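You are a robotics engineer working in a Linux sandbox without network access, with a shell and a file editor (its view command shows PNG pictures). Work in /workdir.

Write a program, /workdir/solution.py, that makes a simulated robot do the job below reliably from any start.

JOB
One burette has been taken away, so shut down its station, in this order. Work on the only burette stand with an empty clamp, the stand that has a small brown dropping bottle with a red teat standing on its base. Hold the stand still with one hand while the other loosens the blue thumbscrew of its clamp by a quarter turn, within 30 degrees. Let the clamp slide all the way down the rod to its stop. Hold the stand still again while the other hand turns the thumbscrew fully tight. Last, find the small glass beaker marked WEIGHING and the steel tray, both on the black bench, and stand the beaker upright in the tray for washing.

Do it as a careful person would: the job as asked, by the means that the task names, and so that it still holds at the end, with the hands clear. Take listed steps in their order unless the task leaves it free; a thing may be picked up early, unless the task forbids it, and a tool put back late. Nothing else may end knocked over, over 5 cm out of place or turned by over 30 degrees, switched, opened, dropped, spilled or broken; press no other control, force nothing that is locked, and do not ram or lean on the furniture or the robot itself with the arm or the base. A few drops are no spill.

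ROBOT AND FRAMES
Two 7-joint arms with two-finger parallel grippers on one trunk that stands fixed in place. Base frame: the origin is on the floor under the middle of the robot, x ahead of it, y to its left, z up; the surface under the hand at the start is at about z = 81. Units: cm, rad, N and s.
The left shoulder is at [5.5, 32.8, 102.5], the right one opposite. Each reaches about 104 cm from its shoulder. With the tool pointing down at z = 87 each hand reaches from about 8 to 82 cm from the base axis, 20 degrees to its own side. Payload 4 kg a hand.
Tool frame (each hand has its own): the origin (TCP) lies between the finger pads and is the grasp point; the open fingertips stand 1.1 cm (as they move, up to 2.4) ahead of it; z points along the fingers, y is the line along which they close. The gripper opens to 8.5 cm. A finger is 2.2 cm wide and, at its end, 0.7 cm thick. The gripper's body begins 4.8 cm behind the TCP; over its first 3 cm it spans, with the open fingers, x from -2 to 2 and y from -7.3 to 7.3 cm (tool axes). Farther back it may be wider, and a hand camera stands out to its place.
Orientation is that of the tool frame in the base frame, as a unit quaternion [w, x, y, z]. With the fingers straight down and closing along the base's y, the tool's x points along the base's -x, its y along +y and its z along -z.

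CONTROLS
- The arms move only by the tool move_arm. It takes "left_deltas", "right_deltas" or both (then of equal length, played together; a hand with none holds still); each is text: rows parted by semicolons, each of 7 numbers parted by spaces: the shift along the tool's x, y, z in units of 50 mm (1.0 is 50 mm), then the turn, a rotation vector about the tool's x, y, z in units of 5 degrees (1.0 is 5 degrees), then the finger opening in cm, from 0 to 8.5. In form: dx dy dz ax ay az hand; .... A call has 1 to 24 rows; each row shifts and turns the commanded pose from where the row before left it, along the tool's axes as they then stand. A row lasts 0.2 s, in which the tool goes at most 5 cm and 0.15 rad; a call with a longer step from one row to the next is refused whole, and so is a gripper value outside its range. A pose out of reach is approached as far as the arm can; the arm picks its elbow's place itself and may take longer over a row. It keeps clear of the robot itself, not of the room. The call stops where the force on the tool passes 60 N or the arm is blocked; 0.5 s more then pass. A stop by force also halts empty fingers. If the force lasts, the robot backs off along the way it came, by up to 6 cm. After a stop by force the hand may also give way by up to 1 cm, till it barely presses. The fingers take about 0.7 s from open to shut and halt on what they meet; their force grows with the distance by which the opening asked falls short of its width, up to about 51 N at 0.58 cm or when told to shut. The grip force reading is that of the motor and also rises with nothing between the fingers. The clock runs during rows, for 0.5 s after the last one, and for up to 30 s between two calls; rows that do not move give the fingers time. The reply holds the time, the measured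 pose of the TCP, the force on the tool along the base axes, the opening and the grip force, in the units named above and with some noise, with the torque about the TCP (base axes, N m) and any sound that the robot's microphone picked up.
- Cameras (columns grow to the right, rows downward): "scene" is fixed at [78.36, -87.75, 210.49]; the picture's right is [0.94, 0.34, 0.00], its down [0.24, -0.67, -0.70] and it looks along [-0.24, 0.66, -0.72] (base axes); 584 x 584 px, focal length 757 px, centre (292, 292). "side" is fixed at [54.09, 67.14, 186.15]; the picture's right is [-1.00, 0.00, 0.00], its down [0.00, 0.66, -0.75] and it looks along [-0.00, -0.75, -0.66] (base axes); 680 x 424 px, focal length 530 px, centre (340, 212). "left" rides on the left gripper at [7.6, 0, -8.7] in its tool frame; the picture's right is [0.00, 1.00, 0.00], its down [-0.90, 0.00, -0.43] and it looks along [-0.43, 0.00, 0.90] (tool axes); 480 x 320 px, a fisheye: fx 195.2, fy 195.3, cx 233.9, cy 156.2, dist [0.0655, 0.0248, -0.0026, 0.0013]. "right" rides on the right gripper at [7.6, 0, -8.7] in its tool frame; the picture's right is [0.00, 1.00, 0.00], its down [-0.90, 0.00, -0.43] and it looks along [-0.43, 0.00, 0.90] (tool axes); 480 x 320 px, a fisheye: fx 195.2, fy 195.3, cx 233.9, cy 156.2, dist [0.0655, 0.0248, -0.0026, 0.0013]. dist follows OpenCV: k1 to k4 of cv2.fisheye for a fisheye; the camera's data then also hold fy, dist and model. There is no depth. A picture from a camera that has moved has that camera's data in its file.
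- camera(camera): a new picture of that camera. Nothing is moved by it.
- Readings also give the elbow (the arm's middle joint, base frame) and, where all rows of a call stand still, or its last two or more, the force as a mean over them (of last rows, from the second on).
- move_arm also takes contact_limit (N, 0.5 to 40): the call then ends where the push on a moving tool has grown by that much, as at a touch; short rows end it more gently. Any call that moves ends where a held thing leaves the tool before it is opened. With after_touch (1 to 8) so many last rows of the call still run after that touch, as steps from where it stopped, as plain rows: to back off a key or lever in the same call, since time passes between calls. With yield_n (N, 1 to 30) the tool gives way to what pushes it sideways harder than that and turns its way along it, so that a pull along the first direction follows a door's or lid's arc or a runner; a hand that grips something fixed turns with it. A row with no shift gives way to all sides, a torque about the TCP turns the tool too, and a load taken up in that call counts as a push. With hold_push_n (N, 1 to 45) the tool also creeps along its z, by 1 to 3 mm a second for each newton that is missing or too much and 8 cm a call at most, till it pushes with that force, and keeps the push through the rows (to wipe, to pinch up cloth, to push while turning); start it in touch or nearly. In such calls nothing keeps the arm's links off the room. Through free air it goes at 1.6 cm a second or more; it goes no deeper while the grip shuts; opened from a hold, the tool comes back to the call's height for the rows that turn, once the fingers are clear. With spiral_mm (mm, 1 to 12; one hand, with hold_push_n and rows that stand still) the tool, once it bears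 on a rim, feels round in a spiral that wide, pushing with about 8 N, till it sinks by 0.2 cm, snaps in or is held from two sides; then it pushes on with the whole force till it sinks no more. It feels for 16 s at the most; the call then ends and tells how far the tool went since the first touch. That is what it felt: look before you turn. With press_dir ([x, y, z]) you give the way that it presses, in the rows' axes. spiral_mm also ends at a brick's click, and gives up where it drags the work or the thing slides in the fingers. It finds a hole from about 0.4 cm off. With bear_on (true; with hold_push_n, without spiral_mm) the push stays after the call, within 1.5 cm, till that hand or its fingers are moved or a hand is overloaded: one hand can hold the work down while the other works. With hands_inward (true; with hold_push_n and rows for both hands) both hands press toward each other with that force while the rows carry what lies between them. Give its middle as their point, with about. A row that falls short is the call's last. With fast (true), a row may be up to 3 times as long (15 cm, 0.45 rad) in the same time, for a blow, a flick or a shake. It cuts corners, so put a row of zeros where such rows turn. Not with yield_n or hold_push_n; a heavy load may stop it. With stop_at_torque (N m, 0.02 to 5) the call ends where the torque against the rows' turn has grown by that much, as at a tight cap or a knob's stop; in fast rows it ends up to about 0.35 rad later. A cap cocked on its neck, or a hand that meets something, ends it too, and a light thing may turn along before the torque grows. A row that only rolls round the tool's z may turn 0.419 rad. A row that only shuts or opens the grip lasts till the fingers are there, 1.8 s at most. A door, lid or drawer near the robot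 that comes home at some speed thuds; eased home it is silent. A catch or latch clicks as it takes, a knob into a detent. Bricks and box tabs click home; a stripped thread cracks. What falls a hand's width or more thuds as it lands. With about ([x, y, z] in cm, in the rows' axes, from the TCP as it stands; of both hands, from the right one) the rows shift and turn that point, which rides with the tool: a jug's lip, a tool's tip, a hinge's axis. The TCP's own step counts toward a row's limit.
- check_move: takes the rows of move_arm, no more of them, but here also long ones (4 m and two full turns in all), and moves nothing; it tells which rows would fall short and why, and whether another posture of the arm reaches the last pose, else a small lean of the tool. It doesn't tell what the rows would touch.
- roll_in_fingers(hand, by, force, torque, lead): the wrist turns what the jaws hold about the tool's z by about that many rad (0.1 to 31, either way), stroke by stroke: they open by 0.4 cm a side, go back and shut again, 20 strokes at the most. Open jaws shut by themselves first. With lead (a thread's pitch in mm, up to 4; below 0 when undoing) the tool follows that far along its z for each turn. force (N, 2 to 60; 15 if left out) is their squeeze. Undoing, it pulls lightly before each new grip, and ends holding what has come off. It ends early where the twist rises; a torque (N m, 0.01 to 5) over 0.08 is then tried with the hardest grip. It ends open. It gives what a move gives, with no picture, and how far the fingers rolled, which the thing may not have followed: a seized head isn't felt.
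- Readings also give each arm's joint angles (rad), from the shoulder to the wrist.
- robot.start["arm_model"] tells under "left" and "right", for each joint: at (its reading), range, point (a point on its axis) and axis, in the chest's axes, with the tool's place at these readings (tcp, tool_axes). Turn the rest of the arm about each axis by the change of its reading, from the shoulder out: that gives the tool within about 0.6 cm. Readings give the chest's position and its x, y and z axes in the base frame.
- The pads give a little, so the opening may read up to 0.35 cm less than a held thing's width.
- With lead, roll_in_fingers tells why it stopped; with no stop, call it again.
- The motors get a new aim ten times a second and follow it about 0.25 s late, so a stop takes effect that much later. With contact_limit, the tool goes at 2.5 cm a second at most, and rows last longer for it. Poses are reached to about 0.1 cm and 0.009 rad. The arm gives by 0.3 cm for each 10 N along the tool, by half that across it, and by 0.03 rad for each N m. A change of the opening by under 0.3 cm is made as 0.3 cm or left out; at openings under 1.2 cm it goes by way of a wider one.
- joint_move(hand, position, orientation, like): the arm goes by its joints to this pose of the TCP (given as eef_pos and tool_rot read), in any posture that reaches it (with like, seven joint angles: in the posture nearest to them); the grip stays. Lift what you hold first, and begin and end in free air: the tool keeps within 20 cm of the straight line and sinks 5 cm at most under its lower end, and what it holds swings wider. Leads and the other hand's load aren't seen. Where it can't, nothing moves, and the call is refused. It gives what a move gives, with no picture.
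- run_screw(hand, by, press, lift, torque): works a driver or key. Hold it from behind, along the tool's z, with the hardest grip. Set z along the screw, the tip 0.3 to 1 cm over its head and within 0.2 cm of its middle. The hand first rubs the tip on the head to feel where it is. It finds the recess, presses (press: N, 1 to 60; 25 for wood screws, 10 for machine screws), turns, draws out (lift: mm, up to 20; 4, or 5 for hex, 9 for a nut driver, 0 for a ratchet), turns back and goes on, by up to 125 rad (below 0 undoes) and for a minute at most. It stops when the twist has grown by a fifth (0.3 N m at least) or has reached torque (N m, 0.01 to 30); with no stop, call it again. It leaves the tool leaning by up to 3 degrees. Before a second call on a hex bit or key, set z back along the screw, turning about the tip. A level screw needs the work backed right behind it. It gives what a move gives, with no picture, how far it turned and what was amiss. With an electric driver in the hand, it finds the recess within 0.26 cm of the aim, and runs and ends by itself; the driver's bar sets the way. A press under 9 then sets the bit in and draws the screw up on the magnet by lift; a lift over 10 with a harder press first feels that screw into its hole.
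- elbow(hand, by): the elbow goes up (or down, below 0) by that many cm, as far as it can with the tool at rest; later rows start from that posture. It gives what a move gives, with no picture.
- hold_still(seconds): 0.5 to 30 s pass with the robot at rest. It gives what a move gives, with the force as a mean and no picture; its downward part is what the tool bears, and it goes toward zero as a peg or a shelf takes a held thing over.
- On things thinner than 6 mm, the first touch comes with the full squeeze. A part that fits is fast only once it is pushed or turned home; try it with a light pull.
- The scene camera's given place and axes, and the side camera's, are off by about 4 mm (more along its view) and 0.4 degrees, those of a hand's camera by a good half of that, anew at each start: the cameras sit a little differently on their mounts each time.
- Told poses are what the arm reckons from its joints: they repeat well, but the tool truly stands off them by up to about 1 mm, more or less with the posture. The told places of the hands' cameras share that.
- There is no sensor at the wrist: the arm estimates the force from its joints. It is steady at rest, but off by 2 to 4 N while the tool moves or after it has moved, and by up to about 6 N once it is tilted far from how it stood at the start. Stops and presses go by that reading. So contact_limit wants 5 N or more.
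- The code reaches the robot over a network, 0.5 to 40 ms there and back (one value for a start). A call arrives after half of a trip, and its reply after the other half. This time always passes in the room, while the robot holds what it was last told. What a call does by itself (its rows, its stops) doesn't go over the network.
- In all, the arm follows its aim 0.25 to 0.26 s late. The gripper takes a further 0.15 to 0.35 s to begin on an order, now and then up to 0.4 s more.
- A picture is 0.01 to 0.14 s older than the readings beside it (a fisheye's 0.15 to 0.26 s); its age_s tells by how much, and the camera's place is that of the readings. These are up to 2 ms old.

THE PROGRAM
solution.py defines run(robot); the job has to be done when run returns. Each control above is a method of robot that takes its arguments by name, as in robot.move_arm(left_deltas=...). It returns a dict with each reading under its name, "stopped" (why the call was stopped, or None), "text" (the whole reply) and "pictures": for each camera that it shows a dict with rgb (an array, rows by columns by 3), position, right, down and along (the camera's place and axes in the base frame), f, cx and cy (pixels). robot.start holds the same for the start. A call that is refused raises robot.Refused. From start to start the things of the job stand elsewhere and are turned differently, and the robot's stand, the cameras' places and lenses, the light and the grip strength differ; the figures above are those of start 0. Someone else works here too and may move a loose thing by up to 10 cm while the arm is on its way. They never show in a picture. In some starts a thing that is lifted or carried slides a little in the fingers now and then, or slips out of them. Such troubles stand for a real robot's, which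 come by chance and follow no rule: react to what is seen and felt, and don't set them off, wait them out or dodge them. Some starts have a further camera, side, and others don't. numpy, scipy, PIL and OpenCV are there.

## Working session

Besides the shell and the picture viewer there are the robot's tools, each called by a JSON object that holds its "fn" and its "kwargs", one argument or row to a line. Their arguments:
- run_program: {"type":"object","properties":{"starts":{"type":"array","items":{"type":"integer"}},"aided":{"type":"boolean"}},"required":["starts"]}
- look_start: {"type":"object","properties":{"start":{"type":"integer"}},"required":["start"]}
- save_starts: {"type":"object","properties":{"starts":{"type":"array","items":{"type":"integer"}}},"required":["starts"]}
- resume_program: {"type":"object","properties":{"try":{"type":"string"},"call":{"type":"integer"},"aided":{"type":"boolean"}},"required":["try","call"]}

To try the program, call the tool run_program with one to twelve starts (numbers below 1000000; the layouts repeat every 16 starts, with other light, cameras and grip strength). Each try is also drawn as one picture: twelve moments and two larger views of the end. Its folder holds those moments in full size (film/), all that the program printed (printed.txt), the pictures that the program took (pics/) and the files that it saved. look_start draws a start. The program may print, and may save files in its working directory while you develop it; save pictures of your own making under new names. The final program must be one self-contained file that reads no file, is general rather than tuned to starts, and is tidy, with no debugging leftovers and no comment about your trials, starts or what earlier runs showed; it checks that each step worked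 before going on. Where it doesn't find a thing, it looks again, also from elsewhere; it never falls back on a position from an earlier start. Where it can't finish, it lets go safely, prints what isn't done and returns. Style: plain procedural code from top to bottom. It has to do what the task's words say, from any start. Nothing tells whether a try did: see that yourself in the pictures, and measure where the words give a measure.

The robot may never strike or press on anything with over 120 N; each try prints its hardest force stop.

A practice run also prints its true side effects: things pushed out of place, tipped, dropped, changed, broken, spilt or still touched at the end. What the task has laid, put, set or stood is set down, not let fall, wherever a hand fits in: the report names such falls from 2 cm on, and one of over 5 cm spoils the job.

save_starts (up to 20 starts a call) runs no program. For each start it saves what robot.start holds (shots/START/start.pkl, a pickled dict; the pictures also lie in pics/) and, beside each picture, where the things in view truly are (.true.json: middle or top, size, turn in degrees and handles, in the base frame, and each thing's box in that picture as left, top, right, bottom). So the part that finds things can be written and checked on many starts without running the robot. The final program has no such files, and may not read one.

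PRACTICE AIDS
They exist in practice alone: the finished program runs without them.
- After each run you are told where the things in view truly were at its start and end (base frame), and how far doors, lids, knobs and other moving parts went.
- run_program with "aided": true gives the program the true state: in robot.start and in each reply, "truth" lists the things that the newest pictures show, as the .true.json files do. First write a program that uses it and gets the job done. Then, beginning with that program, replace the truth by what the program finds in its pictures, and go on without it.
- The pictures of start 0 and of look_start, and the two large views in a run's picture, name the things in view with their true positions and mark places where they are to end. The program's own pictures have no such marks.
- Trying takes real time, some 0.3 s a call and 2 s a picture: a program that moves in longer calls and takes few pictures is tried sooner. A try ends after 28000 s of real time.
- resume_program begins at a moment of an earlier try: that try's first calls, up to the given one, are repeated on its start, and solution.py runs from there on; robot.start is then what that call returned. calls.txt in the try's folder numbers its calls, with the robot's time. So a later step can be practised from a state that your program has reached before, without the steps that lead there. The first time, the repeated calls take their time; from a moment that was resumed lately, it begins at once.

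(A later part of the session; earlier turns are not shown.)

```bash
cd /workdir && wc -l main.py && cat main.py
```

```text
707 main.py
"""Shuts down the burette stand that carries the dropping bottle, then stands the weighing beaker in the tray.

The right hand holds the stand's rod; the left hand turns the thumbscrew and carries the beaker.
Everything is located with the two hand cameras. Lengths are in cm and angles in degrees.
"""
import cv2
import numpy as np
from scipy.spatial.transform import Rotation

UP = np.array([0.0, 0.0, 1.0])
OPEN = 8.5
CAMERA_PLACE = np.array([7.6, 0.0, -8.7])
CAMERA_AXES = np.array([[0.0, 1.0, 0.0], [-0.903, 0.0, -0.43], [-0.43, 0.0, 0.903]])
LEFT_SHOULDER = np.array([5.5, 32.8, 102.5])
WRIST_BEHIND = 31.0

BENCH = 81.0
BASE_TOP = BENCH + 1.8
ROD_RADIUS = 0.48
WING_AHEAD = 3.9
LOOSE = 104.0
BEAKER_RADIUS = 2.4
BEAKER_HEIGHT = 5.6
BEAKER_GRIP = 3.1
TRAY_HALF = np.array([11.7, 8.7])
TRAY_RIM = BENCH + 4.2
TRAY_FLOOR = BENCH + 0.4


# ---------------------------------------------------------------- geometry

def unit(v):
    return v / np.linalg.norm(v, axis=-1, keepdims=True)


def heading(yaw):
    a = np.radians(yaw)
    return np.stack([np.cos(a), np.sin(a), 0 * a], -1)


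def turned(axis, angle):
    return Rotation.from_rotvec(np.radians(angle) * axis).as_matrix()


def aim(yaw, pitch):
    """Tool axes with the fingers along a heading, pitched down, and the camera on top."""
    level = np.array([[0.0, 0.0, 1.0], [0.0, -1.0, 0.0], [1.0, 0.0, 0.0]])
    return Rotation.from_euler('ZY', [yaw, pitch], degrees=True).as_matrix() @ level


def grid(*axes):
    return np.stack(np.meshgrid(*axes, indexing='ij'), -1).reshape(-1, len(axes))


def climb(score, guess, spans):
    """Coarse-to-fine grid search for the parameters with the highest score."""
    best = np.array(guess, float)
    for shrink in (1, 2, 4, 8):
        tries = best + grid(*[np.linspace(-s, s, 5) / shrink for s in spans])
        scores = score(tries)
        best = tries[np.argmax(scores)]
    return best, scores.max()


# ---------------------------------------------------------------- pictures

def prepare(picture):
    """Adds white-balanced maps of brightness, blue and red to a picture."""
    view = dict(picture)
    rgb = cv2.GaussianBlur(np.asarray(picture['rgb'], np.float32), (0, 0), 0.7)
    light = rgb.sum(2)
    low, high = np.percentile(light, [70, 97])
    r, g, b = cv2.split(rgb / np.median(rgb[(light >= low) & (light <= high)], 0))
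    view['log'] = np.log(light + 36)
    view['grey'] = (r + g + b) / 3
    view['blue'] = np.minimum(g - r, b - g) / (b + 0.25)
    view['red'] = (np.minimum(r - g, r - b) - abs(g - b)) / (r + 0.25)
    view['axes'] = np.array([picture['right'], picture['down'], picture['along']], float)
    view['position'] = np.array(picture['position'], float)
    return view


def distort(view, angle):
    return angle * np.polyval([*view['dist'][::-1], 1], angle ** 2)


def project(view, points):
    """Pixel columns and rows of points, and whether they are in sight past the open fingers."""
    x, y, z = np.moveaxis((points - view['position']) @ view['axes'].T, -1, 0)
    off = np.hypot(x, y) + 1e-9
    angle = np.arctan2(off, z)
    scale = distort(view, angle) / off
    u, v = x * scale, y * scale
    column, row = view['cx'] + view['f'] * u, view['cy'] + view['fy'] * v
    seen = (angle < 1.05) & (row > 1) & ((v < 0.14) | ((abs(u) < 0.33) & (v < 0.52)))
    return column, row, seen


def rays(view, columns, rows):
    u, v = (columns - view['cx']) / view['f'], (rows - view['cy']) / view['fy']
    off = np.hypot(u, v) + 1e-9
    angles = np.linspace(0, 1.4, 500)
    angle = np.interp(off, distort(view, angles), angles)
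    return np.stack([u / off * np.sin(angle), v / off * np.sin(angle), np.cos(angle)], -1) @ view['axes']


def sample(view, layer, points, masked=True):
    """A map's values at points in the room; NaN where they are out of sight."""
    column, row, seen = project(view, points)
    count = column.size
    pixels = np.zeros((2, count + -count % 1024), np.float32)
    pixels[:, :count] = column.ravel(), row.ravel()
    values = cv2.remap(view[layer], *pixels.reshape(2, -1, 1024), cv2.INTER_LINEAR)
    values = values.ravel()[:count].reshape(seen.shape)
    return np.where(seen, values, np.nan) if masked else values


def in_two_views(views, layer, points):
    """The value that at least two views reach at each point."""
    return np.sort(np.nan_to_num([sample(v, layer, points) for v in views]), 0)[-2]


def mount_error(views):
    """How far a hand's camera sits from its told place (camera axes), from the edges of the open pads."""
    edges = []
    for s in (1, -1):
        edges += [[1.2, s * 4.25, z, 0, s, 0] for z in np.linspace(-2.45, 0.6, 8)]
        edges += [[1.2, s * y, -2.65, 0, 0, 1] for y in np.linspace(4.4, 4.85, 4)]
        edges += [[-1.0, s * 4.25, z, 0, -s, 0] for z in np.linspace(-1, 0.6, 4)]
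        edges += [[x, s * 4.25, 1.1, 0, -s, 0] for x in np.linspace(-0.6, 0.8, 4)]
    places, lighter = np.hsplit(np.array(edges), 2)
    places, lighter = (places - CAMERA_PLACE) @ CAMERA_AXES.T, 0.07 * lighter @ CAMERA_AXES.T

    def score(errors):
        sides = [[sample(v, 'log', v['position'] + (places - errors[:, None] + step) @ v['axes'], False)
                  for v in views] for step in (lighter, -lighter)]
        return np.mean(np.subtract(*sides), (0, 2))

    tries = grid(np.arange(-0.6, 0.61, 0.1), np.arange(-0.6, 0.61, 0.1), np.arange(-1.2, 1.21, 0.15))
    error, clarity = climb(score, tries[np.argmax(score(tries))], [0.1, 0.1, 0.15])
    return error if clarity > 0.2 else np.zeros(3)


# ---------------------------------------------------------------- finding the stand and its thumbscrew

def find_teat(views):
    """The red teat of a dark bottle that stands on a light base, or None."""
    points = grid(np.arange(50, 100, 0.5), np.arange(-45, 55, 0.5), BASE_TOP + np.arange(6, 14, 0.5))
    red = in_two_views(views, 'red', points)
    reddest = np.argsort(-red)[:400]
    around = 4 * heading(np.arange(0, 360, 30))
    for teat in points[reddest[red[reddest] > 0.12]]:
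        base = np.array([sample(v, 'grey', [*teat[:2], BASE_TOP] + around) for v in views])
        body = np.array([sample(v, 'grey', teat - np.outer([3, 3.5, 4], UP)) for v in views])
        if (base > 0.55).sum() > (base < 0.55).sum() and (body < 0.4).sum() > (body > 0.4).sum():
            return teat
    return None


def rod_at(rod, z):
    """Points on a rod that is given by its foot's x and y and their change with height."""
    rise = np.asarray(z, float) - BASE_TOP
    x, y, dx, dy = np.moveaxis(rod, -1, 0)
    return np.stack(np.broadcast_arrays(x + dx * rise, y + dy * rise, BASE_TOP + rise), -1)


def flanks(view, points):
    """How clearly both edges of an upright rod show at these points."""
    sight = points - view['position']
    side = unit(np.cross(sight, UP))
    blur = np.linalg.norm(sight, axis=-1, keepdims=True) * 1.2 / view['f']
    steps = [abs(sample(view, 'log', points + s * (ROD_RADIUS + blur))
                 - sample(view, 'log', points + s * (ROD_RADIUS - blur))) for s in (side, -side)]
    return np.nan_to_num(np.sqrt(np.minimum(steps, 0.8).prod(0)))


def fit_rod(views, rod, length):
    """Sights the rod near the guess in each view and intersects the sightings. None if the last view lacks it."""
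    rise = np.arange(1.5, length, 0.7)
    line = rod_at(rod, BASE_TOP + rise)
    shifts = grid(*[np.arange(-1.4, 1.41, 0.07)] * 2) @ [1 - rise / length, rise / length]
    trust = np.array([0.05, 0.05, 1, 1])
    equations, targets, clear = [np.diag(trust)], [trust * rod], []
    for view in views:
        side = unit(np.cross(line - view['position'], UP))
        tries = line + shifts[..., None] * side
        scores = flanks(view, tries)
        best = np.argmax(scores.sum(1))
        clear.append(scores[best].sum() > 8)
        if clear[-1]:
            weight = scores[best] * 25 / np.linalg.norm(line - view['position'], axis=1)
            equations.append(np.hstack([side[:, :2], side[:, :2] * rise[:, None]]) * weight[:, None])
            targets.append((side * tries[best]).sum(1) * weight)
    if not clear[-1] or sum(clear) < 2:
        return None
    return np.linalg.lstsq(np.vstack(equations), np.concatenate(targets), rcond=None)[0]


def find_rod(views, teat):
    """The rod that rises from the base on which the bottle stands, or None."""
    offsets = np.arange(-13, 13, 0.25)
    feet = teat[:2] + grid(offsets, offsets)
    feet = feet[np.linalg.norm(feet - teat[:2], axis=1) > 2.5]
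    rods = np.hstack([feet, 0 * feet])
    points = rod_at(rods[:, None], BASE_TOP + np.arange(1.5, 22, 1.5))
    scores = np.prod([flanks(v, points).mean(1) + 0.05 for v in views], 0)
    return fit_rod(views, rods[np.argmax(scores)], 30)


def find_front(views, rod):
    """The heading from the stand's front to its back and a point on its base's front edge, or None."""
    def score(tries):
        ahead = heading(tries[:, :1])
        along = np.cross(UP, ahead) * np.arange(-10, 10.1, 0.5)[:, None]
        edge = [*rod[:2], BENCH + 0.4] - tries[:, 1:, None] * ahead + along
        steps = [sample(v, 'grey', edge + 0.4 * ahead) - sample(v, 'grey', edge - 0.4 * ahead) for v in views]
        return np.nan_to_num(steps).mean((0, 2))

    tries = grid(np.arange(-40, 41, 1.5), np.arange(3, 14, 0.3))
    (yaw, depth), clarity = climb(score, tries[np.argmax(score(tries))], [1.5, 0.3])
    return (yaw, rod_at(rod, BASE_TOP) - depth * heading(yaw)) if clarity > 0.2 else None


def find_wing(views, stand):
    """Roughly where the thumbscrew's blue wing stands in front of the rod, or None."""
    ahead = heading(stand['yaw'])
    tries = grid(np.arange(-2, 2.1, 0.25), np.arange(-1.5, 1.6, 0.25), BASE_TOP + np.arange(2, 62, 0.25))
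    points = rod_at(stand['rod'], tries[:, 2]) + (tries[:, :2] - [WING_AHEAD, 0]) @ [ahead, np.cross(UP, ahead)]
    blue = in_two_views(views, 'blue', points)
    if blue.max() < 0.1:
        return None
    near = np.linalg.norm(points - points[np.argmax(blue)], axis=1) < 2.5
    return points[near & (blue > 0.6 * blue.max())].mean(0)


def wing_rays(view, guess):
    """Lines of sight to the blue patch nearest to the guess, if it has the wing's size; else None."""
    column, row, _ = project(view, guess)
    scale = view['f'] / np.linalg.norm(guess - view['position'])
    rows, columns = np.indices(view['blue'].shape)
    away = np.hypot(columns - column, rows - row) / scale
    if away.min() > 0.5:
        return None
    blue = view['blue'] > max(0.05, np.percentile(view['blue'][away < 1.3], 90) / 2)
    if not blue[away < 1].any():
        return None
    labels = cv2.connectedComponents(np.uint8(blue))[1]
    patch = labels == labels.ravel()[np.argmin(np.where(blue, away, np.inf))]
    if not 0.8 < patch.sum() / scale ** 2 < 4.5 or away[patch].max() > 2.8:
        return None
    return rays(view, columns[patch], rows[patch])


def wing_angle(sights, yaw):
    """How far the wing is turned clockwise from upright, between -135 and 45."""
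    ahead = heading(yaw)
    face = sights / (sights @ ahead)[:, None] @ np.array([UP, np.cross(ahead, UP)]).T
< truncated lines 286-407 >
...e(rig, hand)] * 2)
    return rig[hand + '_grip_width']


def let_go(rig, hand, opening, back):
    grip(rig, hand, opening)
    p, r = pose(rig, hand)
    move(rig, hand, p - back * r[:, 2], r, step=2.5)


def look(rig, hand):
    """A picture from a hand's camera, with the camera's place corrected by how it sees its own fingers."""
    view = prepare(rig['robot'].camera(camera=hand)['pictures'][hand])
    if rig[hand + '_grip_width'] > OPEN - 0.15 and len(rig['pad views'][hand]) < 4:
        rig['pad views'][hand].append(dict(view))
        rig['mount'][hand] = mount_error(rig['pad views'][hand])
    view['position'] = view['position'] + rig['mount'][hand] @ view['axes']
    return view


def look_from(rig, hand, place, axes):
    move(rig, hand, place, axes, OPEN)
    return look(rig, hand)


def get_ready(rig, hand, place, axes, posture):
    """Brings an arm into the elbow-up posture in which its wrist can point ahead and roll."""
    x, y, z, w = Rotation.from_matrix(axes).as_quat().tolist()
    for shift in ([0, 0, 0], [0, 0, 3], [-3, 0, 3], [2, 0, 6]):
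        try:
            rig.update(rig['robot'].joint_move(hand=hand, position=np.add(place, shift, dtype=float).tolist(),
                                               orientation=[w, x, y, z], like=posture))
        except rig['robot'].Refused:
            continue
        move(rig, hand, *pose(rig, hand))
        return
    raise RuntimeError('the %s arm found no way to its working posture' % hand)


# ---------------------------------------------------------------- the stand

def survey_stand(rig):
    """Finds the stand by the dropping bottle on its base, then the thumbscrew on its rod."""
    get_ready(rig, 'left', [42, 8, 112], aim(-25, 25), [0.6, 0.2, -0.4, 2.2, -1.0, -0.7, 0.8])
    views = [look(rig, 'left')]
    get_ready(rig, 'right', [45, -16, 116], aim(20, 28), [0.3, 0.3, -0.6, 2.2, -0.8, -0.7, 0.8])
    views.append(look(rig, 'right'))
    for place, yaw in (([50, 18, 110], -5), ([51, 7, 108], 0), ([52, 26, 112], -15), ([47, 3, 112], -30)):
        views.append(look_from(rig, 'left', place, aim(yaw, 20)))
        teat = find_teat(views)
        rod = None if teat is None else find_rod(views, teat)
        found = None if rod is None else find_front(views, rod)
        if found is not None:
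            break
    else:
        raise RuntimeError('no stand with a dropping bottle on its base was found')
    yaw, front = found
    stand = {'rod': rod, 'yaw': yaw, 'front': front}

    upper = []
    for side, height in ((6, 130), (-7, 130), (1, 122), (-5, 116)):
        place = rod_at(stand['rod'], height) + turned(UP, yaw) @ [-17, side, 0]
        upper.append(look_from(rig, 'left', place, aim(yaw - 2 - side, 0)))
        rod = fit_rod(views + upper, stand['rod'], 58) if len(upper) > 1 else None
        wing = None if rod is None else find_wing(upper, dict(stand, rod=rod))
        if wing is not None:
            return dict(stand, rod=rod, views=views + upper, wing=wing)
    raise RuntimeError('no blue thumbscrew was found on the stand')


def hold_stand(rig, stand, height):
    """The right hand takes the rod, coming in at a slant so that the left has room."""
    axes = aim(stand['yaw'] + 40, 0)
    for back in (11, 14, 9):
        view = look_from(rig, 'right', rod_at(stand['rod'], height) - back * axes[:, 2], axes)
        rod = fit_rod(stand['views'] + [view], stand['rod'], 58)
        if rod is None:
            continue
        spot = rod_at(rod, height)
        move(rig, 'right', spot - 4 * axes[:, 2], axes, 5)
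        move(rig, 'right', spot, axes, step=1.5)
        if 0.6 < grip(rig, 'right', 0) < 1.4:
            return
        let_go(rig, 'right', 5, 10)
    raise RuntimeError('the right hand could not take hold of the rod')


def sight_wing(rig, stand, stations):
    """Looks at the wing from near by until two views agree. Stations are tool axes and a distance."""
    views = []
    for axes, back in stations:
        views.append(look_from(rig, 'left', stand['wing'] - back * axes[:, 2], axes))
        found = locate_wing(views[-3:], stand['wing'], stand['yaw'])
        if found is not None:
            stand['wing'], angle = found
            return angle
    raise RuntimeError('the thumbscrew was lost from sight')


def take_wing(rig, middle, axes):
    """Pinches the wing with the front of the left pads. Returns the grip's width, or None with the hand clear."""
    move(rig, 'left', middle - 4.5 * axes[:, 2], axes, 3)
    if not feel_to(rig, 'left', middle - 1.0 * axes[:, 2], axes, 0.5):
        width = grip(rig, 'left', 0)
        if 0.7 < width < 1.6:
            return width
    let_go(rig, 'left', 3, 5)
    return None


def turn_wing(rig, stand, middle, angle, step, **limits):
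    """Turns the held wing clockwise about the screw's axis. Returns how far the hand went."""
    if not 0.6 < rig['right_grip_width'] < 1.4:
        raise RuntimeError('the right hand has lost the rod')
    axis = heading(stand['yaw'])
    p, r = pose(rig, 'left')
    turns = [turned(axis, a) for a in np.linspace(0, angle, int(abs(angle) / step) + 2)]
    play(rig, 'left', [(middle + t @ (p - middle), t @ r) for t in turns], **limits)
    return Rotation.from_matrix(pose(rig, 'left')[1] @ r.T).as_rotvec(degrees=True) @ axis


def loosen(rig, stand):
    """Undoes the thumbscrew by a quarter turn; the left hand keeps hold of it."""
    hold_stand(rig, stand, stand['wing'][2] - 24.5)
    axis, level = heading(stand['yaw']), aim(stand['yaw'], 0)
    stations = [(turned(axis, roll) @ level, back) for roll, back in ((-90, 6), (0, 6), (-45, 8), (0, 9))]
    for _ in range(3):
        stand['tight'] = sight_wing(rig, stand, stations)
        width = take_wing(rig, stand['wing'], turned(axis, stand['tight']) @ level)
        if width is not None:
            went = turn_wing(rig, stand, stand['wing'], -LOOSE, 6)
            if abs(went + LOOSE) > 10 or abs(rig['left_grip_width'] - width) > 0.25:
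                raise RuntimeError('the thumbscrew did not follow the hand')
            return
    raise RuntimeError('the left hand could not take hold of the thumbscrew')


def let_clamp_slide(rig, stand):
    """Takes both hands out of the clamp's way and sees that it has come to rest at the foot of the rod."""
    let_go(rig, 'right', 5, 17)
    let_go(rig, 'left', 3, 8)
    p, r = pose(rig, 'right')
    move(rig, 'right', [*p[:2], BASE_TOP + 37], r, OPEN)
    yaw, views = stand['yaw'], []
    for side, height, pitch in ((4, 23, 20), (-4, 17, 25), (3, 19, 20), (-3, 20, 22)):
        place = rod_at(stand['rod'], BASE_TOP + height) + turned(UP, yaw) @ [-16.5, side, 0]
        views.append(look_from(rig, 'left', place, aim(yaw + 2 - 2 * side, pitch)))
        wing = find_wing(views[-2:], stand) if len(views) > 1 else None
        if wing is not None and wing[2] < BASE_TOP + 11:
            stand['wing'] = wing
            return
    raise RuntimeError('the clamp was not seen at the foot of the rod')


def tighten(rig, stand):
    """Turns the thumbscrew back until it is felt to be tight, with the hand slanted up off the bench."""
    hold_stand(rig, stand, BASE_TOP + 37)
    axis, front, slant = heading(stand['yaw']), aim(stand['yaw'] + 10, 25), aim(stand['yaw'] + 30, 15)
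    stations = [(front, 7), (turned(axis, -95) @ slant, 8), (turned(axis, -45) @ slant, 8), (front, 10)]
    for _ in range(3):
        angle = sight_wing(rig, stand, stations)
        middle = stand['wing'] - 0.12 * UP
        if take_wing(rig, middle, turned(axis, angle) @ slant) is None:
            continue
        left = stand['tight'] - angle
        if left > 30:
            left -= turn_wing(rig, stand, middle, left - 25, 6, stop_at_torque=1.0)
        for torque in (0.6, 0.8, 1.0):
            left -= turn_wing(rig, stand, middle, max(left, 0) + 20, 2.2, stop_at_torque=torque)
            if left < 8:
                break
        firm = bool(rig['stopped'])
        let_go(rig, 'left', 3, 6)
        sights = wing_rays(look_from(rig, 'left', stand['wing'] - 7 * front[:, 2], front), stand['wing'])
        if firm and sights is not None and wing_angle(sights, stand['yaw']) > stand['tight'] - 10:
            let_go(rig, 'right', 5, 14)
            return
    raise RuntimeError('the thumbscrew could not be turned tight')


# ---------------------------------------------------------------- the beaker

def survey_bench(rig, x, y):
    """Looks down on the bench for the tray and the beaker; each is None if it is not seen."""
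    views = [look_from(rig, 'left', [x, y + side, 108], aim(0, 80)) for side in (-19, 0, 19)]
    tray, tray_clarity = find_tray(views, [47, 0], [20, 50])
    foot, foot_clarity = find_beaker(views, [47, 12], [22, 38], 0.3, BENCH)
    return (tray if tray_clarity > 0.25 else None), (foot if foot_clarity > 0.2 else None)


def follow_tray(view, tray):
    """The tray's place as a view shows it, or else the last known one."""
    seen, clarity = find_tray([view], tray, [12, 12])
    return seen if clarity > 0.4 else tray


def choose_grasp(stand, tray, foot, blocked):
    """The heading and pitch that keep the hand off the tray and the stands and the wrist in easy reach."""
    fingers = grid([-1.1, 1.1], [-4.5, -2.3, 2.3, 4.5], [-2.6, 2.0])
    outline = np.vstack([fingers, [9.8, 0, -8.7]])

    def merit(grasp):
        yaw, pitch = grasp
        axes = aim(yaw, pitch)
        room = min(gap_to_tray(tray, foot + fingers @ axes.T).min(),
                   ((stand['front'] - foot - outline @ axes.T) @ heading(stand['yaw'])).min(), 1.2)
        reach = np.linalg.norm(foot + BEAKER_GRIP * UP - WRIST_BEHIND * axes[:, 2] - LEFT_SHOULDER)
        strain = 0.3 * max(36 - reach, reach - 64, 0) + 0.003 * (abs(yaw) + abs(pitch - 62))
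        return room - strain - 2 * sum(abs(yaw - other) < 25 for other in blocked)

    return max([(yaw, pitch) for pitch in (50, 62, 75, 90) for yaw in range(-30, pitch + 1, 15)], key=merit)


def pick_up(rig, stand, tray, foot):
    """Comes down on the beaker in stages, starting again if it was moved. Returns whether it is held."""
    blocked = []
    for _ in range(6):
        yaw, pitch = choose_grasp(stand, tray, foot, blocked)
        axes = aim(yaw, pitch)
        for back in (16, 10, 6):
            view = look_from(rig, 'left', foot + BEAKER_GRIP * UP - back * axes[:, 2], axes)
            seen, clarity = find_beaker([view], foot, [13, 13], 0.15, BENCH)
            if clarity < 0.5:
                return False
            moved, foot = np.linalg.norm(seen - foot), seen
            if moved > 1.2:
                break
        else:
            move(rig, 'left', foot + BEAKER_GRIP * UP - 6 * axes[:, 2], axes, 7)
            if feel_to(rig, 'left', foot + BEAKER_GRIP * UP, axes, 0.5):
                blocked.append(yaw)
            elif 4.0 < grip(rig, 'left', 0) < 5.2:
                return True
            let_go(rig, 'left', 7, 7)
    return False


def holds_beaker(rig):
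    return rig['asked']['left'] == 0 and rig['left_grip_width'] > 4.0


def set_down(rig):
    """Lowers the held beaker until it touches. Returns whether that was at about the bench's level."""
    p, r = pose(rig, 'left')
    if not feel_to(rig, 'left', np.array([*p[:2], TRAY_FLOOR + BEAKER_GRIP + 2]), r, 0.5):
        feel_to(rig, 'left', np.array([*p[:2], BENCH + BEAKER_GRIP - 0.4]), r, 0.15)
    return pose(rig, 'left')[0][2] < TRAY_RIM + BEAKER_GRIP - 0.8


def carry_to_tray(rig, tray):
    """Carries the beaker over the tray's rim and sets it down, the right hand's camera watching the tray."""
    height = TRAY_RIM + BEAKER_GRIP + 1.8
    axes = aim(-45, np.degrees(np.arccos(pose(rig, 'left')[1][2, 0])))
    try:
        for _ in range(4):
            p, r = pose(rig, 'left')
            move(rig, 'left', [*p[:2], height], r, step=1.5)
            move(rig, 'left', [*tray[:2], height], axes, step=2.5)
            aimed, tray = tray, follow_tray(look(rig, 'right'), tray)
            if not holds_beaker(rig) or np.linalg.norm(tray[:2] - aimed[:2]) < 1.5 and set_down(rig):
                return tray
    except RuntimeError:
        if not holds_beaker(rig):
            return tray
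    raise RuntimeError('the beaker could not be brought down into the tray')


def beaker_in_tray(rig, tray):
    """Looks into the tray from a few sides for the rim of the upright beaker."""
    for yaw, pitch in ((-45, 62), (-45, 80), (-10, 62), (-25, 50)):
        axes = aim(yaw, pitch)
        view = look_from(rig, 'left', [*tray[:2], TRAY_FLOOR + BEAKER_GRIP] - 13 * axes[:, 2], axes)
        tray = follow_tray(view, tray)
        foot, clarity = find_beaker([view], tray, [7, 7], 0.15, TRAY_FLOOR)
        if clarity > 0.4 and gap_to_tray(tray, foot) < -4.5:
            return True
    return False


def stand_beaker_in_tray(rig, stand):
    move(rig, 'right', [46, -44, 126], aim(30, 30), OPEN)
    move(rig, 'left', [47, 3, 108], aim(-35, 25), OPEN)
    move(rig, 'left', [44, 5, 108], aim(-35, 80))
    for x, y in ((41, 5), (38, 9), (46, 12), (41, 3), (44, 7)):
        tray, foot = survey_bench(rig, x, y)
        if tray is None or foot is None:
            continue
        move(rig, 'right', [tray[0] - 2, tray[1] - 24, 118], aim(60, 45))
        if gap_to_tray(tray, foot) > 0:
            if not pick_up(rig, stand, tray, foot):
                continue
            tray = carry_to_tray(rig, tray)
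            let_go(rig, 'left', 7, 9)
        if beaker_in_tray(rig, tray):
            return
    raise RuntimeError('the beaker could not be stood in the tray')


# ---------------------------------------------------------------- the job

def withdraw(rig):
    """Opens each hand that grips something and backs it off; a held beaker is set down first."""
    for hand in ('right', 'left'):
        if rig['asked'][hand] < OPEN:
            try:
                if hand == 'left' and holds_beaker(rig):
                    set_down(rig)
                let_go(rig, hand, min(OPEN, rig[hand + '_grip_width'] + 2.5), 12)
            except (RuntimeError, rig['robot'].Refused):
                print('The %s hand could not back off.' % hand)


def run(robot):
    rig = dict(robot.start, robot=robot)
    rig['asked'] = {'left': OPEN, 'right': OPEN}
    rig['pad views'] = {'left': [], 'right': []}
    rig['mount'] = {'left': np.zeros(3), 'right': np.zeros(3)}
    steps = [('loosen the thumbscrew', loosen), ('let the clamp slide down', let_clamp_slide),
             ('tighten the thumbscrew', tighten), ('stand the beaker in the tray', stand_beaker_in_tray)]
    try:
        stand = survey_stand(rig)
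        while steps:
            steps[0][1](rig, stand)
            steps.pop(0)
    except (RuntimeError, robot.Refused) as trouble:
        withdraw(rig)
        print('Stopped: %s. Not done: %s.' % (trouble, ', '.join(name for name, _ in steps)))
        return
    print('The station is shut down and the beaker stands in the tray.')
```

```bash
cd /workdir && cat dbg.py && cat x2.py && cat e21.py && cat lg.py && cat vm.py && ls
```

```text
# ======== development logging
import pickle, functools, time as _time
np.set_printoptions(precision=2, suppress=True, linewidth=220)
_V = []; _T = {}
def _log(*a): open('log.txt', 'a').write(' '.join(str(v) for v in a) + '\n')
def _s(x):
    if isinstance(x, np.ndarray): return str(x) if x.size < 10 else 'arr%s' % (x.shape,)
    if isinstance(x, (float, np.floating)): return '%.2f' % x
    if isinstance(x, dict): return '{}'
    if isinstance(x, (list, tuple)): return '(' + ', '.join(_s(v) for v in x) + ')'
    return str(x)
def _wrap(name):
    f = globals()[name]
    def g(*a, **k):
        r = f(*a, **k); _log('   ', name, '->', _s(r)); return r
    globals()[name] = g
for _n in 'mount_error find_teat fit_rod find_front find_wing locate_wing wing_angle find_beaker choose_grasp find_tray take_wing turn_wing pick_up carry_to_tray set_down beaker_in_tray'.split() + globals().get('_MORE', []):
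    if _n in globals(): _wrap(_n)
_look, _play, _run = look, play, run
def look(rig, hand):
    class R:
        def camera(self, camera):
            c = rig['robot'].camera(camera=camera); self.c = c; return c
    r = R(); v = _look(dict(rig, robot=r), hand)
    for t in r.c.get('truth', []):
        if t['name'] in ('third stand thumbscrew', 'weighing beaker', 'steel tray') and 'top' not in t: _T[t['name']] = t
    _V.append(dict({k: v[k] for k in ('rgb', 'position', 'right', 'down', 'along', 'f', 'fy', 'cx', 'cy', 'dist')}, hand=hand, truth=dict(_T)))
    _log('PIC', len(_V) - 1, hand, [(t['centre'], t.get('now', t.get('tilt'))) for t in _T.values()])
    return v
def play(rig, hand, poses, **limits):
    s = _play(rig, hand, poses, **limits)
    p, r = pose(rig, hand)
    _log('%s t=%.1f n=%d p=%s z=%s e=%s %.3f F=%s M=%s w=%.2f q=%s %s %s' % (hand[0], rig['time'], len(poses) - 1, p, r[:, 2], p - poses[-1][0], Rotation.from_matrix(r.T @ poses[-1][1]).magnitude(), rig[hand + '_contact_force'], rig[hand + '_moment'], rig[hand + '_grip_width'], np.round(rig[hand + '_joint angles'], 1), limits or '', str(s)[:110] if s else ''), [l for l in rig['text'].split('\n') if 'sound' in l or 'hear' in l] or '')
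    return s
def run(robot):
    try: _run(robot)
    finally: pickle.dump(_V, open('views.pkl', 'wb'))

def run(robot):
    rig = dict(robot.start, robot=robot); rig['asked'] = {'left': 0, 'right': OPEN}
    rig['pad views'] = {'left': [], 'right': []}; rig['mount'] = {'left': np.zeros(3), 'right': np.zeros(3)}
    def tr():
        look(rig, 'left'); b = _T['weighing beaker']; p = pose(rig, 'left')[0]
        print('%.1f' % rig['time'], p[2].round(2), np.array(b['centre']) - p, b['tilt'], rig['left_grip_width'], rig['left_grasp_force'], rig['stopped'])
    try:
        tr()
        p, r = pose(rig, 'left')
        for d in ([0, 0, 2], [0, 0, 4], [0, 0, 6], [-2, 4, 6], [-4, 8, 6], [-6, 12, 6], [-6, 12, 9], [-6, 4, 9]):
            move(rig, 'left', p + d, r, step=2); tr()
    finally: pickle.dump(_V, open('views.pkl', 'wb'))
import glob,pickle,numpy as np,main as M,time
from main import *
np.set_printoptions(precision=2,suppress=True,linewidth=200)
def rs(view, rims, w):
    outward = heading(np.arange(0, 360, 15))
    middle, radius = rims[:, None, :3], rims[:, None, 3:]
    blur = np.maximum(np.linalg.norm(middle - view['position'], axis=-1, keepdims=True) * 2.5 / view['f'], w)
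    inner, line, outer = [sample(view, 'log', middle + (radius + k * blur) * outward, False) for k in (-1, 0, 1)]
    return np.nan_to_num(np.clip(line - np.maximum(inner, outer), -0.03, 0.12)).mean(1) / 0.12
def held(view,tcp,w):
    o=np.arange(-1,1.01,.125)
    rims=grid(tcp[0]+o,tcp[1]+o,tcp[2]+np.arange(-2.5,3.5,.15),[2.4]); s=rs(view,rims,w)
    b=rims[np.argmax(s)]; far=abs(rims[:,2]-b[2])>1
    return '%.2f (%.2f/%.2f)'%(b[2]-5.6,s.max(),s[far].max())
def tcp_of(v):
    R=np.array([v['right'],v['down'],v['along']]).T@CAMERA_AXES
    return np.array(v['position'])-R@CAMERA_PLACE
for v in pickle.load(open('runs/015_start37/views.pkl','rb')):
    w=prepare(v); print(v['truth']['weighing beaker']['centre'][2]-3,[held(w,tcp_of(v),k) for k in (0,.2,.3)])
for d in sorted(glob.glob('runs/008_*')):
    P=pickle.load(open(d+'/pics.pkl','rb'))
    for t in ('bk5','bk6','bk7','bk8'):
        if t in P:
            v,T,r=P[t]; w=prepare(v); print(d[-2:],t,'%.1f'%(T['weighing beaker']['centre'][2]-3),[held(w,tcp_of(v),k) for k in (0,.2,.3)])
import sys,glob,re
# compact per-run summary of the beaker part
for d in sorted(glob.glob('runs/%s*'%sys.argv[1])):
    L=open(d+'/log.txt').read().split('\n'); o=[]; k=[i for i,l in enumerate(L) if 'find_tray' in l]
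    if not k: print(d,'no bench part'); continue
    last=None; held=False
    for l in L[k[0]-2:]:
        if l.startswith('PIC'):
            m=re.findall(r'\(\[([^]]*)\], ([^)]*)\)',l)
            if len(m)>1 and m[1]!=last: last=m[1]; o.append('B(%s|%s)'%(last[0].replace(' ',''),last[1]))
        elif 'find_beaker' in l: o.append('b'+l.split(', ')[-1][:-1])
        elif 'find_tray' in l: o.append('t'+l.split(', ')[-1][:-1])
        elif 'choose_grasp' in l: o.append(l.split('-> ')[1].replace(' ',''))
        elif ' -> ' in l and 'mount' not in l: o.append(l.strip().replace(' -> ','=')[:22])
        elif l.startswith('l '):
            w=float(re.search(r'w=([-\d.]+)',l).group(1))
            if w<5.2 and w!=held: o.append('w%.2f'%w); held=w
            if 'stopped' in l or 'left the' in l: o.append('STOP z=%s'%re.search(r'p=\[([^]]*)\]',l).group(1).split()[2])
    print(d[5:],' '.join(o))
import sys,pickle,numpy as np,cv2,glob
# vm.py out scale cols run/idx[:crop]...
out,sc,cols=sys.argv[1],float(sys.argv[2]),int(sys.argv[3]); ims=[]; r=None
for t in sys.argv[4:]:
    if '/' in t: r,t=t.split('/')
    P=pickle.load(open(glob.glob('runs/%s*/views.pkl'%r)[0],'rb')); crop=None
    if ':' in t: t,c=t.split(':'); crop=[int(v) for v in c.split(',')]
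    im=np.array(P[int(t)]['rgb'])[:,:,::-1].copy()
    if crop: im=im[crop[1]:crop[3],crop[0]:crop[2]]
    im=cv2.resize(im,None,fx=sc,fy=sc,interpolation=cv2.INTER_CUBIC); cv2.putText(im,r+' '+t,(3,14),0,.5,(0,255,255),1); ims.append(im)
h=max(i.shape[0] for i in ims);w=max(i.shape[1] for i in ims)
M=np.zeros((h*((len(ims)+cols-1)//cols),w*cols,3),np.uint8)
for k,i in enumerate(ims): M[k//cols*h:k//cols*h+i.shape[0],k%cols*w:k%cols*w+i.shape[1]]=i
cv2.imwrite(out,M)
dbg.py
e1.py
e2.py
e20.py
e21.py
e3.py
e4.py
e5.py
e6.py
e7.py
e8.py
good_v1.py
k1.py
k10.py
k11.py
k12.py
k2.py
k3.py
k4.py
k5.py
k6.py
k7.py
k8.py
k9.py
kin.py
ld.py
lg.py
lib.py
main.py
mont.py
per.py
pics
pm.py
runs
shots
solution.py
start0
summ.py
t1.py
t2.py
t3.py
t4.py
t5.py
v
vm.py
x1.py
x2.py
```

```bash
cd /workdir && sed -n 280,412p main.py; ls runs | tail -30
```

```text
# ---------------------------------------------------------------- finding the beaker and the tray

def rim_score(view, rims):
    """How much of each level circle (x, y, z, radius) shows as a thin bright line."""
    outward = heading(np.arange(0, 360, 15))
    middle, radius = rims[:, None, :3], rims[:, None, 3:]
    blur = np.linalg.norm(middle - view['position'], axis=-1, keepdims=True) * 2.5 / view['f']
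    inner, line, outer = [sample(view, 'log', middle + (radius + k * blur) * outward) for k in (-1, 0, 1)]
    return np.nan_to_num(np.clip(line - np.maximum(inner, outer), -0.03, 0.12)).mean(1) / 0.12


def find_beaker(views, middle, reach, step, floor):
    """The likeliest place of the small beaker's foot around a point, from its rim, and its score."""
    def score(rims):
        return np.mean([rim_score(v, rims) for v in views], 0)

    xs, ys = [np.arange(m - r, m + r, step) for m, r in zip(middle, reach)]
    rims = grid(xs, ys, [floor + BEAKER_HEIGHT], [BEAKER_RADIUS])
    rim, clarity = climb(score, rims[np.argmax(score(rims))], [step, step, 0.15, 0.05])
    return np.array([*rim[:2], floor]), clarity


def tray_sides(view, trays, blur):
    """How well each of the four sides of each tray (x, y, heading) stands out from the dark bench."""
    sides = []
    for turn, (reach, half) in zip((0, 90, 180, 270), (TRAY_HALF, TRAY_HALF[::-1]) * 2):
        out = heading(trays[:, 2:] + turn)
        along = np.cross(UP, out) * np.linspace(3 - half, half - 3, 5)[:, None]
        edge = trays[:, None] * [1, 1, 0] + TRAY_RIM * UP + reach * out + along
        step = sample(view, 'log', edge - blur * out) - sample(view, 'log', edge + blur * out)
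        sides.append(np.nan_to_num(np.clip(step, -0.3, 0.6)).mean(1) / 0.6)
    return np.array(sides)


def find_tray(views, middle, reach):
    """The tray (x, y, heading) around a point, and its score."""
    def score(trays, blur):
        sides = np.mean([tray_sides(v, trays, blur) for v in views], 0)
        return np.sort(sides, 0)[:3].mean(0)

    xs, ys = [np.arange(m - r, m + r, 0.8) for m, r in zip(middle, reach)]
    tries = [grid(xs, ys, [yaw]) for yaw in np.arange(0, 180, 6)]
    scores = np.concatenate([score(t, 0.6) for t in tries])
    return climb(lambda t: score(t, 0.35), np.vstack(tries)[np.argmax(scores)], [0.8, 0.8, 4])


def gap_to_tray(tray, points):
    """How far points lie outside the tray's outline, seen from above; below zero inside it."""
    offsets = (points[..., :2] - tray[:2]) @ turned(UP, tray[2])[:2, :2]
    return (abs(offsets) - TRAY_HALF).max(-1)


# ---------------------------------------------------------------- moving and looking

def pose(rig, hand):
    w, x, y, z = rig[hand + '_tool_rot']
    return np.array(rig[hand + '_eef_pos'], float), Rotation.from_quat([x, y, z, w]).as_matrix()


def play(rig, hand, poses, **limits):
    """Leads a hand through poses, the first being its present one. Returns why it was stopped, or None."""
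    rows = []
    for (p0, r0), (p1, r1) in zip(poses, poses[1:]):
        turn = Rotation.from_matrix(r0.T @ r1).as_rotvec(degrees=True)
        rows.append(' '.join('%.5f' % v for v in [*r0.T @ (p1 - p0) / 5, *turn / 5, rig['asked'][hand]]))
    for first in range(0, len(rows), 24):
        rig.update(rig['robot'].move_arm(**{hand + '_deltas': '; '.join(rows[first:first + 24])}, **limits))
        if rig['stopped']:
            break
    return rig['stopped']


def line_to(rig, hand, place, axes, step):
    p, r = pose(rig, hand)
    turn = Rotation.from_matrix(r.T @ axes).as_rotvec()
    count = int(max(np.linalg.norm(place - p) / step, np.linalg.norm(turn) / 0.13)) + 1
    return [(p + (place - p) * t, r @ Rotation.from_rotvec(turn * t).as_matrix())
            for t in np.linspace(0, 1, count + 1)]


def move(rig, hand, place, axes, opening=None, step=4.0):
    """A straight move that has to arrive; it ends with the arm at rest."""
    if opening is not None:
        rig['asked'][hand] = opening
    place = np.array(place, float)
    stopped = play(rig, hand, line_to(rig, hand, place, axes, step) + [(place, axes)] * 2)
    p, r = pose(rig, hand)
    if stopped or np.linalg.norm(p - place) > 1 or Rotation.from_matrix(r.T @ axes).magnitude() > 0.08:
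        raise RuntimeError('the %s hand did not get to %s' % (hand, place.round()))


def feel_to(rig, hand, place, axes, step):
    """A slow straight move that ends at a touch. Returns whether it was stopped."""
    return bool(play(rig, hand, line_to(rig, hand, place, axes, step), contact_limit=7))


def grip(rig, hand, opening):
    rig['asked'][hand] = opening
    play(rig, hand, [pose(rig, hand)] * 2)
    return rig[hand + '_grip_width']


def let_go(rig, hand, opening, back):
    grip(rig, hand, opening)
    p, r = pose(rig, hand)
    move(rig, hand, p - back * r[:, 2], r, step=2.5)


def look(rig, hand):
    """A picture from a hand's camera, with the camera's place corrected by how it sees its own fingers."""
    view = prepare(rig['robot'].camera(camera=hand)['pictures'][hand])
    if rig[hand + '_grip_width'] > OPEN - 0.15 and len(rig['pad views'][hand]) < 4:
        rig['pad views'][hand].append(dict(view))
        rig['mount'][hand] = mount_error(rig['pad views'][hand])
    view['position'] = view['position'] + rig['mount'][hand] @ view['axes']
    return view


def look_from(rig, hand, place, axes):
    move(rig, hand, place, axes, OPEN)
    return look(rig, hand)


def get_ready(rig, hand, place, axes, posture):
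    """Brings an arm into the elbow-up posture in which its wrist can point ahead and roll."""
    x, y, z, w = Rotation.from_matrix(axes).as_quat().tolist()
    for shift in ([0, 0, 0], [0, 0, 3], [-3, 0, 3], [2, 0, 6]):
        try:
            rig.update(rig['robot'].joint_move(hand=hand, position=np.add(place, shift, dtype=float).tolist(),
                                               orientation=[w, x, y, z], like=posture))
        except rig['robot'].Refused:
            continue
011_start21
012_start18
012_start21
012_start23
012_start28
013_start16
013_start17
013_start19
013_start20
013_start22
013_start24
013_start25
013_start26
013_start27
013_start29
013_start30
013_start31
014_start30
014_start32
014_start33
014_start34
014_start35
014_start36
014_start37
014_start38
014_start39
014_start40
014_start41
014_start42
015_start37
```

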